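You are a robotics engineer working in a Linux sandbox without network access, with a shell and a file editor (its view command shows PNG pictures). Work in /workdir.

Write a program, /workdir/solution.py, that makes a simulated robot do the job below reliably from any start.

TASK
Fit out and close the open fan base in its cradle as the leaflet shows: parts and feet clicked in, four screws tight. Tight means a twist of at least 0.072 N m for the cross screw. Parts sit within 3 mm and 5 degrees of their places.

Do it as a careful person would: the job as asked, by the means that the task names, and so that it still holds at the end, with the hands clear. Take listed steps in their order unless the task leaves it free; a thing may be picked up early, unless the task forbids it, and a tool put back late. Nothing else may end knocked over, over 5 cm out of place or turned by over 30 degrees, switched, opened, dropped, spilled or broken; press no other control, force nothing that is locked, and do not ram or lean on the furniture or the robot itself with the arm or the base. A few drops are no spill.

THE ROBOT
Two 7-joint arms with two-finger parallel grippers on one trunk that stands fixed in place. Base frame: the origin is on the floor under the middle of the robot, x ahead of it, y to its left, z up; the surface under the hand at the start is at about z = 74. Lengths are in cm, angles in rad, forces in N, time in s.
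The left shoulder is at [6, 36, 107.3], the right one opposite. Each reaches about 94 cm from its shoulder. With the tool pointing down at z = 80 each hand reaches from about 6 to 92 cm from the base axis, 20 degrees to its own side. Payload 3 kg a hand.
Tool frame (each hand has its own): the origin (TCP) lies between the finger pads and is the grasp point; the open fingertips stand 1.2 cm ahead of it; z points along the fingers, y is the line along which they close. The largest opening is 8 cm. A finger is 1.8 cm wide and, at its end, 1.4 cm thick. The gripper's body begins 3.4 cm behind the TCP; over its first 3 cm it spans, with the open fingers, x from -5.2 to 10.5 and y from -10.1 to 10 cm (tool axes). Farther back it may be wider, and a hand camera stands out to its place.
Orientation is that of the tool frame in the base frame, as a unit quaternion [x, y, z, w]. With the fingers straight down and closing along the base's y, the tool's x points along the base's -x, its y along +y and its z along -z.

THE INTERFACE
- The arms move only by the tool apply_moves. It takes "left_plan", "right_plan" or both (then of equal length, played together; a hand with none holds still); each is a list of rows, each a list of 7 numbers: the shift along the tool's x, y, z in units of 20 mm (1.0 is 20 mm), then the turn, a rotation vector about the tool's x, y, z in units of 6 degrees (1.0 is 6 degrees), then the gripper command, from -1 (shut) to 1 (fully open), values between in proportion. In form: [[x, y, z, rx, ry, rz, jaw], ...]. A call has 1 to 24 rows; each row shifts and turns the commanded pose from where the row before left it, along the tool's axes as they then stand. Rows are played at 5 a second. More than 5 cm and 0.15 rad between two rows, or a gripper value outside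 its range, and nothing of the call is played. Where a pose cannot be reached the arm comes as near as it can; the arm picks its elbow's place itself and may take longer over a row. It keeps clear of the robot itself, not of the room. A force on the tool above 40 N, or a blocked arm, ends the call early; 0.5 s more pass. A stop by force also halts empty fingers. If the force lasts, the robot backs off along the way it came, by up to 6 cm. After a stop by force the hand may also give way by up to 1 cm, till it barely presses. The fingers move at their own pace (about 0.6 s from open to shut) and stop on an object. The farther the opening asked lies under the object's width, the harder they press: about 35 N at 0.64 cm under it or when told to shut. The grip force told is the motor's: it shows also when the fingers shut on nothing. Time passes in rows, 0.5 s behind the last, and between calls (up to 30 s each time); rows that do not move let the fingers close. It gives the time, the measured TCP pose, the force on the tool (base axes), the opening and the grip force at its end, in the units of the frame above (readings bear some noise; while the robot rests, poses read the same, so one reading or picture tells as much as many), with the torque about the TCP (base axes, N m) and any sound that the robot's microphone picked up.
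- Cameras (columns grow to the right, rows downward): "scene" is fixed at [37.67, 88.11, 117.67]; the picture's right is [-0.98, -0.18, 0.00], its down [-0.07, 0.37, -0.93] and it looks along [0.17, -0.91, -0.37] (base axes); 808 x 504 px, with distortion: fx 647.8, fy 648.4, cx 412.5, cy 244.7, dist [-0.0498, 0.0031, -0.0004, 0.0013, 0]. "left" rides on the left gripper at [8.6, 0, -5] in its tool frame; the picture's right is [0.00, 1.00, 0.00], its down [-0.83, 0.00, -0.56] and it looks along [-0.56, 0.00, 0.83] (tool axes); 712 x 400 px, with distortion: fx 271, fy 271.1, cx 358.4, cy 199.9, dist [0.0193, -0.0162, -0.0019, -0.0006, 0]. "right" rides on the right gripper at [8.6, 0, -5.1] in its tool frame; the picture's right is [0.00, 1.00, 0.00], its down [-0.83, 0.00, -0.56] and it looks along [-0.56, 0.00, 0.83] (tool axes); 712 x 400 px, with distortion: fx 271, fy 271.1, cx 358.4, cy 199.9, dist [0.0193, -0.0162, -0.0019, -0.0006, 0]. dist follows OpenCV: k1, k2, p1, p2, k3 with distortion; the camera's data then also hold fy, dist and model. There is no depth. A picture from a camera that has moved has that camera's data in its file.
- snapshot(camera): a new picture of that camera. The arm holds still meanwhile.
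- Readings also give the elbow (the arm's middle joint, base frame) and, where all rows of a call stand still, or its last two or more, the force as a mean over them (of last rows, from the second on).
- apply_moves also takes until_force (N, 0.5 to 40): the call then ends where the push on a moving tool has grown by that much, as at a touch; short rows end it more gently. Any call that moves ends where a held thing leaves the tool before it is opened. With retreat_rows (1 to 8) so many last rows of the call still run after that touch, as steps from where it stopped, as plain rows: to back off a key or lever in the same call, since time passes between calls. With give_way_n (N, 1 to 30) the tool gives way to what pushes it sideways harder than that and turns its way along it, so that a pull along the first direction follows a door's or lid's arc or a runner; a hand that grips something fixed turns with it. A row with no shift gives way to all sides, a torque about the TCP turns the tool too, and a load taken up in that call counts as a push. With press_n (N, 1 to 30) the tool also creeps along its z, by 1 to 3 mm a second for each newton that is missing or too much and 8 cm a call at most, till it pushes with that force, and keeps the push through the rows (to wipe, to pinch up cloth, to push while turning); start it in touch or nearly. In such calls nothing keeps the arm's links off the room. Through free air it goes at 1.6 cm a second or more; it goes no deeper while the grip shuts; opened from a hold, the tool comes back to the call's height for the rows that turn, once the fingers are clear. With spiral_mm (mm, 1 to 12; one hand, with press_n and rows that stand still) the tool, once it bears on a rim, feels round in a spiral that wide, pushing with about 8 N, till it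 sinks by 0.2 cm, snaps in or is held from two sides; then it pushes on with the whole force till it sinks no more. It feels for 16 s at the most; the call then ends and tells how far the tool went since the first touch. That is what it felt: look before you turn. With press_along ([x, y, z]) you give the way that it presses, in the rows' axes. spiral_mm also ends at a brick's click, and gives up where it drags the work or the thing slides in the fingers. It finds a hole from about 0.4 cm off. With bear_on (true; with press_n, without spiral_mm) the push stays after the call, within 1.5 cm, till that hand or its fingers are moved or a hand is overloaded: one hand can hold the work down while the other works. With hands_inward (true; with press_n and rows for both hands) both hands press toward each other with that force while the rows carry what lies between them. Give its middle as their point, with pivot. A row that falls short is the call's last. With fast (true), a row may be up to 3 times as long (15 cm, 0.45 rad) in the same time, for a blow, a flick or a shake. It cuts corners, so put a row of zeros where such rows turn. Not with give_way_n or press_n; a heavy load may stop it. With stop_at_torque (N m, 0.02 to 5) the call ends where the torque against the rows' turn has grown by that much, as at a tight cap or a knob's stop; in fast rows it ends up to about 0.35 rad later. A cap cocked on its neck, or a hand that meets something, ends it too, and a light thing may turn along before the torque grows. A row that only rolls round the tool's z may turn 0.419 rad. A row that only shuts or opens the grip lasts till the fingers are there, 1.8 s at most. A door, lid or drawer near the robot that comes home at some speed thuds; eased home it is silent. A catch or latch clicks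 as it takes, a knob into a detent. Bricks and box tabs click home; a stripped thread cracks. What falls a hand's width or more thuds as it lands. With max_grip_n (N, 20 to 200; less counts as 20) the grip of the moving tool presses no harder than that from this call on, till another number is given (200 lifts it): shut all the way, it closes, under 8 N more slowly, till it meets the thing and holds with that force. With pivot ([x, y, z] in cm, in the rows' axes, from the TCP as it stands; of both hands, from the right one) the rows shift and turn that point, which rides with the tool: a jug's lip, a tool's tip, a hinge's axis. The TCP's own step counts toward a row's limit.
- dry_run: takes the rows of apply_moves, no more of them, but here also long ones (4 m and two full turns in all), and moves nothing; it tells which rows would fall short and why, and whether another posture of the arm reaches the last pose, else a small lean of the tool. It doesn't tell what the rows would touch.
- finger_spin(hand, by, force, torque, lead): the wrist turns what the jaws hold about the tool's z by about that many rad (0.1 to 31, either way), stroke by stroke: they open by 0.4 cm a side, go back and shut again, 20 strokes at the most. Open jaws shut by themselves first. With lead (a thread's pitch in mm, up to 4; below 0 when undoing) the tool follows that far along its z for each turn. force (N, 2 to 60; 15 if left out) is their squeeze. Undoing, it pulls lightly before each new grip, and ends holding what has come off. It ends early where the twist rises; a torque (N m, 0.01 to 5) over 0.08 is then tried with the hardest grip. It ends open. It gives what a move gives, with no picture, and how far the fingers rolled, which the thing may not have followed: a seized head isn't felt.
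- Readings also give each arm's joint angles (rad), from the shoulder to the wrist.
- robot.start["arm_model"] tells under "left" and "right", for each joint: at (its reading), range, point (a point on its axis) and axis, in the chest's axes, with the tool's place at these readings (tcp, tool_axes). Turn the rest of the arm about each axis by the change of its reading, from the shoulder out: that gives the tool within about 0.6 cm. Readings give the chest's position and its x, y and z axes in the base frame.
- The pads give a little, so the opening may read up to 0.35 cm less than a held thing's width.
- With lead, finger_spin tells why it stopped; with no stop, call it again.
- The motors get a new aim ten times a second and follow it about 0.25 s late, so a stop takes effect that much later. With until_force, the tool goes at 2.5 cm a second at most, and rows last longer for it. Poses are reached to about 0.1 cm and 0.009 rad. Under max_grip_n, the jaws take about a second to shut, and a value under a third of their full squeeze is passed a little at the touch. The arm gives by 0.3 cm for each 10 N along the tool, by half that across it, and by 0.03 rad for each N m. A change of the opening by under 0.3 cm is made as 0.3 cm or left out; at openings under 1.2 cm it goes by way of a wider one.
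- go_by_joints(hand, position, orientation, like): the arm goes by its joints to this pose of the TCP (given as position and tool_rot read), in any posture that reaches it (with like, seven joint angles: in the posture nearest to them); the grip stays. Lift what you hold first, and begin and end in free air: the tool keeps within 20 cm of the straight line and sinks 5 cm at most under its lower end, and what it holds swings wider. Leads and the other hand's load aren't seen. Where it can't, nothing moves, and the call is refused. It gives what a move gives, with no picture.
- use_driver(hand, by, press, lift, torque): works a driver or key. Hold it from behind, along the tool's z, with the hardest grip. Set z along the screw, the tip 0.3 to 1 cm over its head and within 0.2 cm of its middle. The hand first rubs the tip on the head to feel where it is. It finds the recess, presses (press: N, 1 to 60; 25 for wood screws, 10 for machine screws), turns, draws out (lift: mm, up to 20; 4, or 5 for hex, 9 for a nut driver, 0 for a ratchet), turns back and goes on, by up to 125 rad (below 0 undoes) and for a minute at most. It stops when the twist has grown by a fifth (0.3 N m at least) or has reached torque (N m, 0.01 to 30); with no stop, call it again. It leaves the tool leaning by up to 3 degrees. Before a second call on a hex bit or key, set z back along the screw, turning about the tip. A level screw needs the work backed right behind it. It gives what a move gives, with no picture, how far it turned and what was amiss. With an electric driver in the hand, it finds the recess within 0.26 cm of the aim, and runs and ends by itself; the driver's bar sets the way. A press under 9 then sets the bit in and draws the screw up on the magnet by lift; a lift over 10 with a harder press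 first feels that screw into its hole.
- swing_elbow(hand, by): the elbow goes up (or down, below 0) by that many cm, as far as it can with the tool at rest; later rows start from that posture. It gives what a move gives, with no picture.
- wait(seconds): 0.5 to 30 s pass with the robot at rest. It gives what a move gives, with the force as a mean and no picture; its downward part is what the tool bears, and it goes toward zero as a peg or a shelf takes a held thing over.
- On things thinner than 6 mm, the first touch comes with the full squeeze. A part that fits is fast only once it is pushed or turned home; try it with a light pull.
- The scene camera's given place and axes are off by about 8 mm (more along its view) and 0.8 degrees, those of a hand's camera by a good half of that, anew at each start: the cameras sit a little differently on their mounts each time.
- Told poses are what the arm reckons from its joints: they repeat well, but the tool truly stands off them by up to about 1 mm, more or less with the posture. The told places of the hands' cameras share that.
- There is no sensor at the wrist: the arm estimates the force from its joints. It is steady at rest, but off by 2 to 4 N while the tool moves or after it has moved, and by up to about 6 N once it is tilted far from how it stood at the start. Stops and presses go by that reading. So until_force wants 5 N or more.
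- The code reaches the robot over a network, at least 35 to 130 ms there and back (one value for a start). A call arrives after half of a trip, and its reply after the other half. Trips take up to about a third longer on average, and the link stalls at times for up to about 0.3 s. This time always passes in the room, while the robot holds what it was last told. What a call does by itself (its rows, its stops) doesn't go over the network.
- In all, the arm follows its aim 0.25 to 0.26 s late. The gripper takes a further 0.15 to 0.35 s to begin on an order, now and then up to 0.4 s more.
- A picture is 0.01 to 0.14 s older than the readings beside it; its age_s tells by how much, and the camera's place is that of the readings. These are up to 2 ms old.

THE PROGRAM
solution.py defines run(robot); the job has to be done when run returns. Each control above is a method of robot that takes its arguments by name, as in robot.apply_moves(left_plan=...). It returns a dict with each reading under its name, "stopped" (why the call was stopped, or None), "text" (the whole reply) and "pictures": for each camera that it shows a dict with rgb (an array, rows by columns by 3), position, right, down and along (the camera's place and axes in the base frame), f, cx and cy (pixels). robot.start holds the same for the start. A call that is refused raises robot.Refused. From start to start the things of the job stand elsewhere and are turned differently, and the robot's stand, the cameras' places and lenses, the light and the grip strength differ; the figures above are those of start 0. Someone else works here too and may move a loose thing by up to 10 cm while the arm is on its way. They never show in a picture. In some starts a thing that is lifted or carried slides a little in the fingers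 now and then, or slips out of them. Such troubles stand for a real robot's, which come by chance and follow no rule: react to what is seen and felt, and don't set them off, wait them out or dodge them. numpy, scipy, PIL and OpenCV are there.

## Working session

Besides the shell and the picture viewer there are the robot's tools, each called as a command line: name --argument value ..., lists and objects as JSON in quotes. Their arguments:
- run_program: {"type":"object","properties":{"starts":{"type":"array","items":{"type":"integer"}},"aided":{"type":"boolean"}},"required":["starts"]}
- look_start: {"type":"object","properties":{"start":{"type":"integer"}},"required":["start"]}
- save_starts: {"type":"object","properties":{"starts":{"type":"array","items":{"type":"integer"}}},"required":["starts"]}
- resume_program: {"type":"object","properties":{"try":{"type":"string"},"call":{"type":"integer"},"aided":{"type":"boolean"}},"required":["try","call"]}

Start 0 reads:
t: 0.0
left_position: [52.47, 20.23, 105.92]
left_tool_rot: [0.0, 1.0, 0.0, -0.001]
left_force: [0.0, 0.0, 0.0]
left_moment: [0.0, 0.0, 0.0]
left_width: 8.0
left_gripper_force: 0.1
left_joint angles: [0.241, -0.155, 0.086, 2.278, 0.016, 1.019, 0.314]
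left_elbow: [8.98, 34.58, 139.8]
right_position: [57.61, -23.89, 105.28]
right_tool_rot: [-0.001, 1.0, -0.001, -0.001]
right_force: [0.0, 0.0, 0.0]
right_moment: [0.0, 0.0, 0.0]
right_width: 8.0
right_gripper_force: 0.1
right_joint angles: [0.122, -0.031, 0.106, 2.155, 0.003, 1.019, 0.225]
right_elbow: [13.0, -34.21, 139.11]
chest position: [-0.01, 0.01, 107.29]
chest axes: [[1.0, 0.0004, 0.0], [-0.0004, 1.0, 0.0], [0.0, 0.0, 1.0]]
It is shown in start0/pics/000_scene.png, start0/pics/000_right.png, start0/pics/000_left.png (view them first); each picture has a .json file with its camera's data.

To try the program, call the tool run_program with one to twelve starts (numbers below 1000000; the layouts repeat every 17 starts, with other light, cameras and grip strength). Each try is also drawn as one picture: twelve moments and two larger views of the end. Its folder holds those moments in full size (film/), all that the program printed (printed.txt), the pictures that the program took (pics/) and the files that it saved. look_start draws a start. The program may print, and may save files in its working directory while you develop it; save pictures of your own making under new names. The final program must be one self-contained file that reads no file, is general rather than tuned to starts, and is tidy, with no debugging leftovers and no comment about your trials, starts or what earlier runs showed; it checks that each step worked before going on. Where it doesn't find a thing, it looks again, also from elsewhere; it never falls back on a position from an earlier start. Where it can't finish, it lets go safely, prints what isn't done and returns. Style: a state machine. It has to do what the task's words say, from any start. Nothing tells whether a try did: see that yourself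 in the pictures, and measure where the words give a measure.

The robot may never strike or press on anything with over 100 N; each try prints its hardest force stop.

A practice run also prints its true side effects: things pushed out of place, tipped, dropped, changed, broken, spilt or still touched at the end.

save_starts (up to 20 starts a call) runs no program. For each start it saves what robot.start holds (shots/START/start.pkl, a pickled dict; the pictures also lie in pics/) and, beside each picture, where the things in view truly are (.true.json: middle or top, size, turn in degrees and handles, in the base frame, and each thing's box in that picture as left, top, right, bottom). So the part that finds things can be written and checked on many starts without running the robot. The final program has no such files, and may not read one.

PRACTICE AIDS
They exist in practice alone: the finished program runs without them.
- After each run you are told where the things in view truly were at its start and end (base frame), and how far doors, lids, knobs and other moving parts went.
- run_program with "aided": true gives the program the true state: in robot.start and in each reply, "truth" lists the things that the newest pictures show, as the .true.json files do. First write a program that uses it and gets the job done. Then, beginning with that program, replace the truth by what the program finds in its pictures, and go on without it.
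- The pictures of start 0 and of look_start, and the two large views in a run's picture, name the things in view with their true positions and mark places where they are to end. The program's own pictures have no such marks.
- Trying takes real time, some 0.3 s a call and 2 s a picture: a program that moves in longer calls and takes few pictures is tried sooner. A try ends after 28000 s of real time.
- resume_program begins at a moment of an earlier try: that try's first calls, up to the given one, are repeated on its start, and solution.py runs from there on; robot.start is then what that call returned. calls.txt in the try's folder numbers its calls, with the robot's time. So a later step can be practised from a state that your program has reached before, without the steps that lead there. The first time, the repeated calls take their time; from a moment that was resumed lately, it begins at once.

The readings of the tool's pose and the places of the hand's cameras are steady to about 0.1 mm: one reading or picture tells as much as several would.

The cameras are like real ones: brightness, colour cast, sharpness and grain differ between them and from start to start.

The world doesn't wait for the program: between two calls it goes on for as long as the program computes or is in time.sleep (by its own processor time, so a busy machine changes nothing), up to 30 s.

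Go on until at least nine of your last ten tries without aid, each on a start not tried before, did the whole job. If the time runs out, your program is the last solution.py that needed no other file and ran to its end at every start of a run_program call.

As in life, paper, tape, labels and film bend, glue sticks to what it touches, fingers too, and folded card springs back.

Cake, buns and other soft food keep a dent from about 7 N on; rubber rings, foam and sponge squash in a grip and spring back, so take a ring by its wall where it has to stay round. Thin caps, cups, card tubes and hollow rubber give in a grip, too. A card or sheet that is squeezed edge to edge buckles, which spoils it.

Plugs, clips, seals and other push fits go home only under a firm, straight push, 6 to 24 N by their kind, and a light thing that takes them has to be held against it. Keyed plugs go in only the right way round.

```bash
cd /workdir && ls -laR . | head -50 && cat start0/pics/*.json && nproc && free -g && python3 -c "import cv2,scipy,numpy;print(cv2.__version__,scipy.__version__,numpy.__version__)"
```

```text
.:
total 16
drwxr-xr-x  4 agent agent 4096 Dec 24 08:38 .
drwxr-xr-x 22 root  root  4096 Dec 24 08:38 ..
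drwxr-xr-x  2 agent agent 4096 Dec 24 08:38 pics
drwxr-xr-x  3 agent agent 4096 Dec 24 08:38 start0

./pics:
total 8
drwxr-xr-x 2 agent agent 4096 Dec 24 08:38 .
drwxr-xr-x 4 agent agent 4096 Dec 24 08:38 ..

./start0:
total 12
drwxr-xr-x 3 agent agent 4096 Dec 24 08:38 .
drwxr-xr-x 4 agent agent 4096 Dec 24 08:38 ..
drwxr-xr-x 2 agent agent 4096 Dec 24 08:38 pics

./start0/pics:
total 1396
drwxr-xr-x 2 agent agent   4096 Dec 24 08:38 .
drwxr-xr-x 3 agent agent   4096 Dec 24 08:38 ..
-rw-r--r-- 1 agent agent    271 Jan  1  1970 000_left.json
-rw-r--r-- 1 agent agent 432533 Jan  1  1970 000_left.png
-rw-r--r-- 1 agent agent    275 Jan  1  1970 000_right.json
-rw-r--r-- 1 agent agent 437341 Jan  1  1970 000_right.png
-rw-r--r-- 1 agent agent    276 Jan  1  1970 000_scene.json
-rw-r--r-- 1 agent agent 532590 Jan  1  1970 000_scene.png
{"position": [43.77, 20.19, 110.98], "right": [0.0003, 1.0, 0.0017], "down": [0.8272, -0.0012, 0.562], "along": [0.562, 0.0013, -0.8272], "f": 271.0, "cx": 358.4, "cy": 199.9, "fy": 271.1, "dist": [0.0193, -0.0162, -0.0019, -0.0006, 0], "model": "radial", "age_s": 0.024}{"position": [49.07, -23.95, 110.37], "right": [-0.0027, 1.0, -0.0001], "down": [0.8275, 0.0022, 0.5615], "along": [0.5615, 0.0014, -0.8275], "f": 271.0, "cx": 358.4, "cy": 199.9, "fy": 271.1, "dist": [0.0193, -0.0162, -0.0019, -0.0006, 0], "model": "radial", "age_s": 0.053}{"position": [37.67, 88.11, 117.67], "right": [-0.9839, -0.1785, 0.0], "down": [-0.0666, 0.3672, -0.9277], "along": [0.1656, -0.9128, -0.3732], "f": 647.8, "cx": 412.5, "cy": 244.7, "fy": 648.4, "dist": [-0.0498, 0.0031, -0.0004, 0.0013, 0], "model": "radial", "age_s": 0.067}2
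               total        used        free      shared  buff/cache   available
Mem:               3           0           3           0           0           3
Swap:              0           0           0
4.12.0 1.16.1 2.3.5
```

View /workdir/start0/pics/000_scene.png

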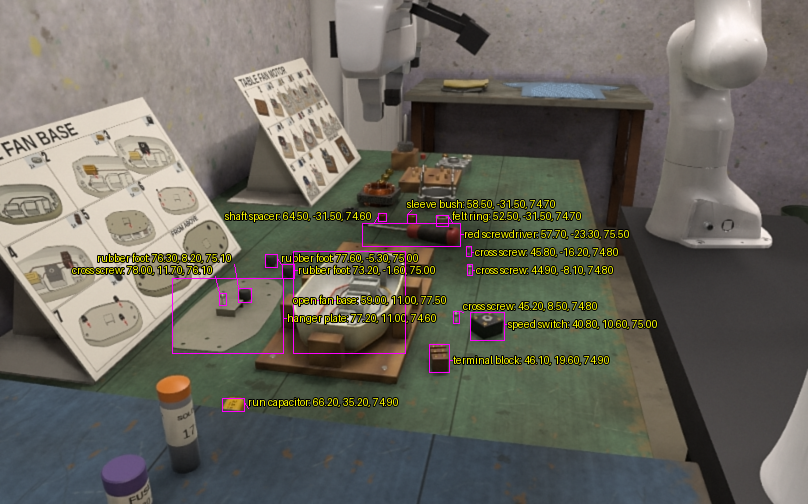

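View /workdir/start0/pics/000_right.png

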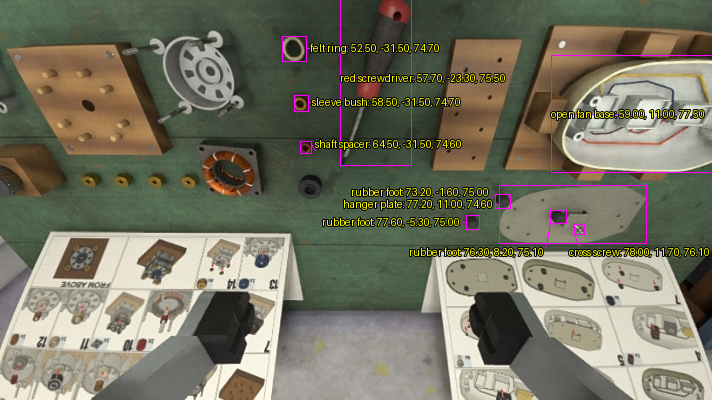

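View /workdir/start0/pics/000_left.png

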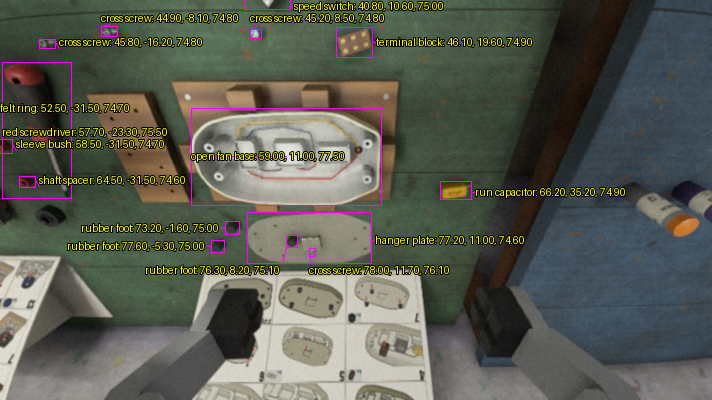

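save_starts --starts '[0,1,2,3,4,5,6,7,8,9,10,11,12,13,14,15,16]'

```text
shots/0: start.pkl, pics/000_scene.true.json, pics/000_right.true.json, pics/000_left.true.json
shots/1: start.pkl, pics/000_scene.true.json, pics/000_right.true.json, pics/000_left.true.json
shots/2: start.pkl, pics/000_scene.true.json, pics/000_right.true.json, pics/000_left.true.json
shots/3: start.pkl, pics/000_scene.true.json, pics/000_right.true.json, pics/000_left.true.json
shots/4: start.pkl, pics/000_scene.true.json, pics/000_right.true.json, pics/000_left.true.json
shots/5: start.pkl, pics/000_scene.true.json, pics/000_right.true.json, pics/000_left.true.json
shots/6: start.pkl, pics/000_scene.true.json, pics/000_right.true.json, pics/000_left.true.json
shots/7: start.pkl, pics/000_scene.true.json, pics/000_right.true.json, pics/000_left.true.json
shots/8: start.pkl, pics/000_scene.true.json, pics/000_right.true.json, pics/000_left.true.json
shots/9: start.pkl, pics/000_scene.true.json, pics/000_right.true.json, pics/000_left.true.json
shots/10: start.pkl, pics/000_scene.true.json, pics/000_right.true.json, pics/000_left.true.json
shots/11: start.pkl, pics/000_scene.true.json, pics/000_right.true.json, pics/000_left.true.json
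shots/12: start.pkl, pics/000_scene.true.json, pics/000_right.true.json, pics/000_left.true.json
shots/13: start.pkl, pics/000_scene.true.json, pics/000_right.true.json, pics/000_left.true.json
shots/14: start.pkl, pics/000_scene.true.json, pics/000_right.true.json, pics/000_left.true.json
shots/15: start.pkl, pics/000_scene.true.json, pics/000_right.true.json, pics/000_left.true.json
shots/16: start.pkl, pics/000_scene.true.json, pics/000_right.true.json, pics/000_left.true.json
```

```bash
cd /workdir && ls -R shots/0; cat shots/0/pics/000_scene.true.json; echo; cat shots/0/pics/000_left.true.json; echo; python3 -c "
import pickle
d=pickle.load(open('shots/0/start.pkl','rb'))
for k,v in d.items():
    if k=='pictures':
        for c,p in v.items(): print(c,{a:(b if a!='rgb' else b.shape) for a,b in p.items()})
    else: print(k,repr(v))
"
```

```text
shots/0:
pics
start.pkl

shots/0/pics:
000_left.json
000_left.png
000_left.true.json
000_right.json
000_right.png
000_right.true.json
000_scene.json
000_scene.png
000_scene.true.json
{"time_s": 0.0, "things": [{"name": "hanger plate", "centre": [77.2, 11.0, 74.6], "size": [22.4, 12.1, 1.3], "yaw": -88.0, "tilt": 0, "foot_top_z": [74.0, 75.3], "box": [172, 278, 283, 353]}, {"name": "run capacitor", "centre": [66.2, 35.2, 74.9], "size": [4.5, 2.0, 1.8], "yaw": 99.0, "tilt": 0, "foot_top_z": [74.0, 75.8], "box": [222, 398, 244, 411]}, {"name": "speed switch", "centre": [40.8, 10.6, 75.0], "size": [3.4, 3.0, 2.1], "yaw": -137.0, "tilt": 0, "foot_top_z": [74.0, 76.1], "box": [470, 312, 504, 340]}, {"name": "terminal block", "centre": [46.1, 19.6, 74.9], "size": [2.0, 3.6, 1.9], "yaw": 15.0, "tilt": 0, "foot_top_z": [74.0, 75.9], "box": [429, 344, 449, 372]}, {"name": "cross screw", "centre": [45.8, -16.2, 74.8], "size": [0.9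, 0.9, 1.6], "yaw": -137.0, "tilt": 0, "foot_top_z": [74.0, 75.6], "box": [466, 246, 471, 256]}, {"name": "cross screw", "centre": [78.0, 11.7, 76.1], "size": [0.9, 0.9, 1.6], "yaw": -107.0, "tilt": 0, "foot_top_z": [75.3, 76.9], "box": [219, 293, 226, 305]}, {"name": "cross screw", "centre": [44.9, -8.1, 74.8], "size": [0.9, 0.9, 1.6], "yaw": 162.0, "tilt": 0, "foot_top_z": [74.0, 75.6], "box": [467, 264, 472, 275]}, {"name": "cross screw", "centre": [45.2, 8.5, 74.8], "size": [0.9, 0.9, 1.6], "yaw": -24.0, "tilt": 0, "foot_top_z": [74.0, 75.6], "box": [453, 311, 459, 323]}, {"name": "rubber foot", "centre": [76.3, 8.2, 75.1], "size": [1.8, 1.8, 1.9], "yaw": 172.0, "tilt": 0, "foot_top_z": [74.1, 76.0], "box": [238, 288, 251, 302]}, {"name": "rubber foot", "centre": [77.6, -5.3, 75.0], "size": [1.8, 1.8, 1.9], "yaw": 141.0, "tilt": 0, "foot_top_z": [74.0, 75.9], "box": [265, 254, 277, 267]}, {"name": "rubber foot", "centre": [73.2, -1.6, 75.0], "size": [1.8, 1.8, 1.9], "yaw": 88.0, "tilt": 0, "foot_top_z": [74.0, 75.9], "box": [282, 264, 294, 278]}, {"name": "red screwdriver", "centre": [57.7, -23.3, 75.5], "size": [20.4, 3.4, 3.1], "yaw": -18.0, "tilt": 0, "foot_top_z": [74.0, 77.1], "handles": [[52.4, -21.5, 75.5]], "box": [362, 223, 460, 246]}, {"name": "open fan base", "centre": [59.0, 11.0, 77.5], "size": [23.3, 12.9, 4.7], "yaw": -90.0, "tilt": 0, "foot_top_z": [75.2, 79.9], "box": [293, 251, 405, 353]}, {"name": "sleeve bush", "centre": [58.5, -31.5, 74.7], "size": [1.6, 1.6, 1.4], "yaw": -90.0, "tilt": 0, "foot_top_z": [74.0, 75.4], "box": [407, 214, 416, 223]}, {"name": "felt ring", "centre": [52.5, -31.5, 74.7], "size": [2.4, 2.4, 1.4], "yaw": -90.0, "tilt": 0, "foot_top_z": [74.0, 75.3], "box": [436, 215, 448, 226]}, {"name": "shaft spacer", "centre": [64.5,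 -31.5, 74.6], "size": [1.4, 1.4, 1.2], "yaw": -90.0, "tilt": 0, "foot_top_z": [74.0, 75.2], "box": [378, 213, 386, 221]}]}
{"time_s": 0.0, "things": [{"name": "hanger plate", "centre": [77.2, 11.0, 74.6], "size": [22.4, 12.1, 1.3], "yaw": -88.0, "tilt": 0, "foot_top_z": [74.0, 75.3], "box": [247, 212, 371, 263]}, {"name": "run capacitor", "centre": [66.2, 35.2, 74.9], "size": [4.5, 2.0, 1.8], "yaw": 99.0, "tilt": 0, "foot_top_z": [74.0, 75.8], "box": [440, 181, 471, 199]}, {"name": "speed switch", "centre": [40.8, 10.6, 75.0], "size": [3.4, 3.0, 2.1], "yaw": -137.0, "tilt": 0, "foot_top_z": [74.0, 76.1], "box": [244, -18, 290, 9]}, {"name": "terminal block", "centre": [46.1, 19.6, 74.9], "size": [2.0, 3.6, 1.9], "yaw": 15.0, "tilt": 0, "foot_top_z": [74.0, 75.9], "box": [336, 27, 372, 57]}, {"name": "cross screw", "centre": [45.8, -16.2, 74.8], "size": [0.9, 0.9, 1.6], "yaw": -137.0, "tilt": 0, "foot_top_z": [74.0, 75.6], "box": [39, 39, 55, 48]}, {"name": "cross screw", "centre": [78.0, 11.7, 76.1], "size": [0.9, 0.9, 1.6], "yaw": -107.0, "tilt": 0, "foot_top_z": [75.3, 76.9], "box": [309, 248, 315, 256]}, {"name": "cross screw", "centre": [44.9, -8.1, 74.8], "size": [0.9, 0.9, 1.6], "yaw": 162.0, "tilt": 0, "foot_top_z": [74.0, 75.6], "box": [101, 26, 117, 36]}, {"name": "cross screw", "centre": [45.2, 8.5, 74.8], "size": [0.9, 0.9, 1.6], "yaw": -24.0, "tilt": 0, "foot_top_z": [74.0, 75.6], "box": [250, 29, 261, 38]}, {"name": "rubber foot", "centre": [76.3, 8.2, 75.1], "size": [1.8, 1.8, 1.9], "yaw": 172.0, "tilt": 0, "foot_top_z": [74.1, 76.0], "box": [286, 235, 297, 247]}, {"name": "rubber foot", "centre": [77.6, -5.3, 75.0], "size": [1.8, 1.8, 1.9], "yaw": 141.0, "tilt": 0, "foot_top_z": [74.0, 75.9], "box": [211, 240, 224, 252]}, {"name": "rubber foot", "centre":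 [73.2, -1.6, 75.0], "size": [1.8, 1.8, 1.9], "yaw": 88.0, "tilt": 0, "foot_top_z": [74.0, 75.9], "box": [225, 221, 239, 234]}, {"name": "red screwdriver", "centre": [57.7, -23.3, 75.5], "size": [20.4, 3.4, 3.1], "yaw": -18.0, "tilt": 0, "foot_top_z": [74.0, 77.1], "handles": [[52.4, -21.5, 75.5]], "box": [2, 62, 71, 198]}, {"name": "open fan base", "centre": [59.0, 11.0, 77.5], "size": [23.3, 12.9, 4.7], "yaw": -90.0, "tilt": 0, "foot_top_z": [75.2, 79.9], "box": [191, 108, 381, 205]}, {"name": "sleeve bush", "centre": [58.5, -31.5, 74.7], "size": [1.6, 1.6, 1.4], "yaw": -90.0, "tilt": 0, "foot_top_z": [74.0, 75.4], "box": [-9, 139, 12, 153]}, {"name": "felt ring", "centre": [52.5, -31.5, 74.7], "size": [2.4, 2.4, 1.4], "yaw": -90.0, "tilt": 0, "foot_top_z": [74.0, 75.3], "box": [-16, 99, -10, 113]}, {"name": "shaft spacer", "centre": [64.5, -31.5, 74.6], "size": [1.4, 1.4, 1.2], "yaw": -90.0, "tilt": 0, "foot_top_z": [74.0, 75.2], "box": [19, 176, 35, 187]}]}
stopped None
text 't: 0.0\nleft_position: [52.47, 20.23, 105.92]\nleft_tool_rot: [0.0, 1.0, 0.0, -0.001]\nleft_force: [0.0, 0.0, 0.0]\nleft_moment: [0.0, 0.0, 0.0]\nleft_width: 8.0\nleft_gripper_force: 0.1\nleft_joint angles: [0.241, -0.155, 0.086, 2.278, 0.016, 1.019, 0.314]\nleft_elbow: [8.98, 34.58, 139.8]\nright_position: [57.61, -23.89, 105.28]\nright_tool_rot: [-0.001, 1.0, -0.001, -0.001]\nright_force: [0.0, 0.0, 0.0]\nright_moment: [0.0, 0.0, 0.0]\nright_width: 8.0\nright_gripper_force: 0.1\nright_joint angles: [0.122, -0.031, 0.106, 2.155, 0.003, 1.019, 0.225]\nright_elbow: [13.0, -34.21, 139.11]\nchest position: [-0.01, 0.01, 107.29]\nchest axes: [[1.0, 0.0004, 0.0], [-0.0004, 1.0, 0.0], [0.0, 0.0, 1.0]]'
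t 0.0
left_position [52.47, 20.23, 105.92]
left_tool_rot [0.0, 1.0, 0.0, -0.001]
left_force [0.0, 0.0, 0.0]
left_moment [0.0, 0.0, 0.0]
left_width 8.0
left_gripper_force 0.1
left_joint angles [0.241, -0.155, 0.086, 2.278, 0.016, 1.019, 0.314]
left_elbow [8.98, 34.58, 139.8]
right_position [57.61, -23.89, 105.28]
right_tool_rot [-0.001, 1.0, -0.001, -0.001]
right_force [0.0, 0.0, 0.0]
right_moment [0.0, 0.0, 0.0]
right_width 8.0
right_gripper_force 0.1
right_joint angles [0.122, -0.031, 0.106, 2.155, 0.003, 1.019, 0.225]
right_elbow [13.0, -34.21, 139.11]
chest position [-0.01, 0.01, 107.29]
chest axes [[1.0, 0.0004, 0.0], [-0.0004, 1.0, 0.0], [0.0, 0.0, 1.0]]
scene {'position': array([ 37.67,  88.11, 117.67]), 'right': array([-0.9839, -0.1785,  0.    ]), 'down': array([-0.0666,  0.3672, -0.9277]), 'along': array([ 0.1656, -0.9128, -0.3732]), 'f': 647.8, 'cx': 412.5, 'cy': 244.7, 'fy': 648.4, 'dist': array([-0.0498,  0.0031, -0.0004,  0.0013,  0.    ]), 'model': 'radial', 'age_s': 0.067, 'rgb': (504, 808, 3)}
right {'position': array([ 49.07, -23.95, 110.37]), 'right': array([-2.7e-03,  1.0e+00, -1.0e-04]), 'down': array([0.8275, 0.0022, 0.5615]), 'along': array([ 0.5615,  0.0014, -0.8275]), 'f': 271.0, 'cx': 358.4, 'cy': 199.9, 'fy': 271.1, 'dist': array([ 0.0193, -0.0162, -0.0019, -0.0006,  0.    ]), 'model': 'radial', 'age_s': 0.053, 'rgb': (400, 712, 3)}
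left {'position': array([ 43.77,  20.19, 110.98]), 'right': array([3.0e-04, 1.0e+00, 1.7e-03]), 'down': array([ 0.8272, -0.0012,  0.562 ]), 'along': array([ 0.562 ,  0.0013, -0.8272]), 'f': 271.0, 'cx': 358.4, 'cy': 199.9, 'fy': 271.1, 'dist': array([ 0.0193, -0.0162, -0.0019, -0.0006,  0.    ]), 'model': 'radial', 'age_s': 0.024, 'rgb': (400, 712, 3)}
arm_model {'left': {'at': [0.23998, -0.15499, 0.08465, 2.27835, 0.01536, 1.0191, 0.31468], 'range': [[-2.86234, 2.86234], [-1.72788, 1.72788], [-2.86234, 2.86234], [0.10472, 3.03687], [-2.86234, 2.86234], [-0.57596, 3.12414], [-3.64774, 2.07694]], 'point': [[6.0, 36.0, 0.0], [6.0, 36.0, 0.0], [1.26, 37.16, 31.22], [8.99, 34.55, 32.49], [44.13, 22.94, 19.33], [44.13, 22.94, 19.33], [52.48, 20.22, 8.62]], 'axis': [[0.0, 0.0, -1.0], [0.2377, 0.9713, 0.0], [0.1499, -0.0367, -0.988], [0.318, 0.948, 0.013], [-0.8088, 0.2641, 0.5254], [0.3104, 0.9506, 0.0], [0.0013, -0.0005, 1.0]], 'slides': [False, False, False, False, False, False, False], 'tcp': [52.46, 20.22, -1.38], 'tool_axes': [[-1.0, 0.001, 0.0014], [0.001, 1.0, 0.0005], [-0.0013, 0.0005, -1.0]]}, 'right': {'at': [0.12235, -0.03211, 0.10681, 2.15583, 0.00332, 1.01997, 0.22567], 'range': [[-2.86234, 2.86234], [-1.72788, 1.72788], [-2.86234, 2.86234], [0.10472, 3.03687], [-2.86234, 2.86234], [-0.57596, 3.12414], [-3.64774, 2.07694]], 'point': [[6.0, -36.0, 0.0], [6.0, -36.0, 0.0], [4.99, -36.12, 31.58], [13.02, -34.25, 31.85], [49.07, -25.89, 18.69], [49.07, -25.89, 18.69], [57.63, -23.91, 7.97]], 'axis': [[0.0, 0.0, 1.0], [-0.1221, 0.9925, 0.0], [-0.0318, -0.0039, 0.9995], [-0.2272, 0.9739, -0.0034], [0.829, 0.1915, -0.5254], [-0.2255, 0.9743, -0.0006], [-0.0021, -0.0011, -1.0]], 'slides': [False, False, False, False, False, False, False], 'tcp': [57.61, -23.93, -2.03], 'tool_axes':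 [[-1.0, -0.0018, 0.0021], [-0.0018, 1.0, -0.0011], [-0.0021, -0.0011, -1.0]]}}
```

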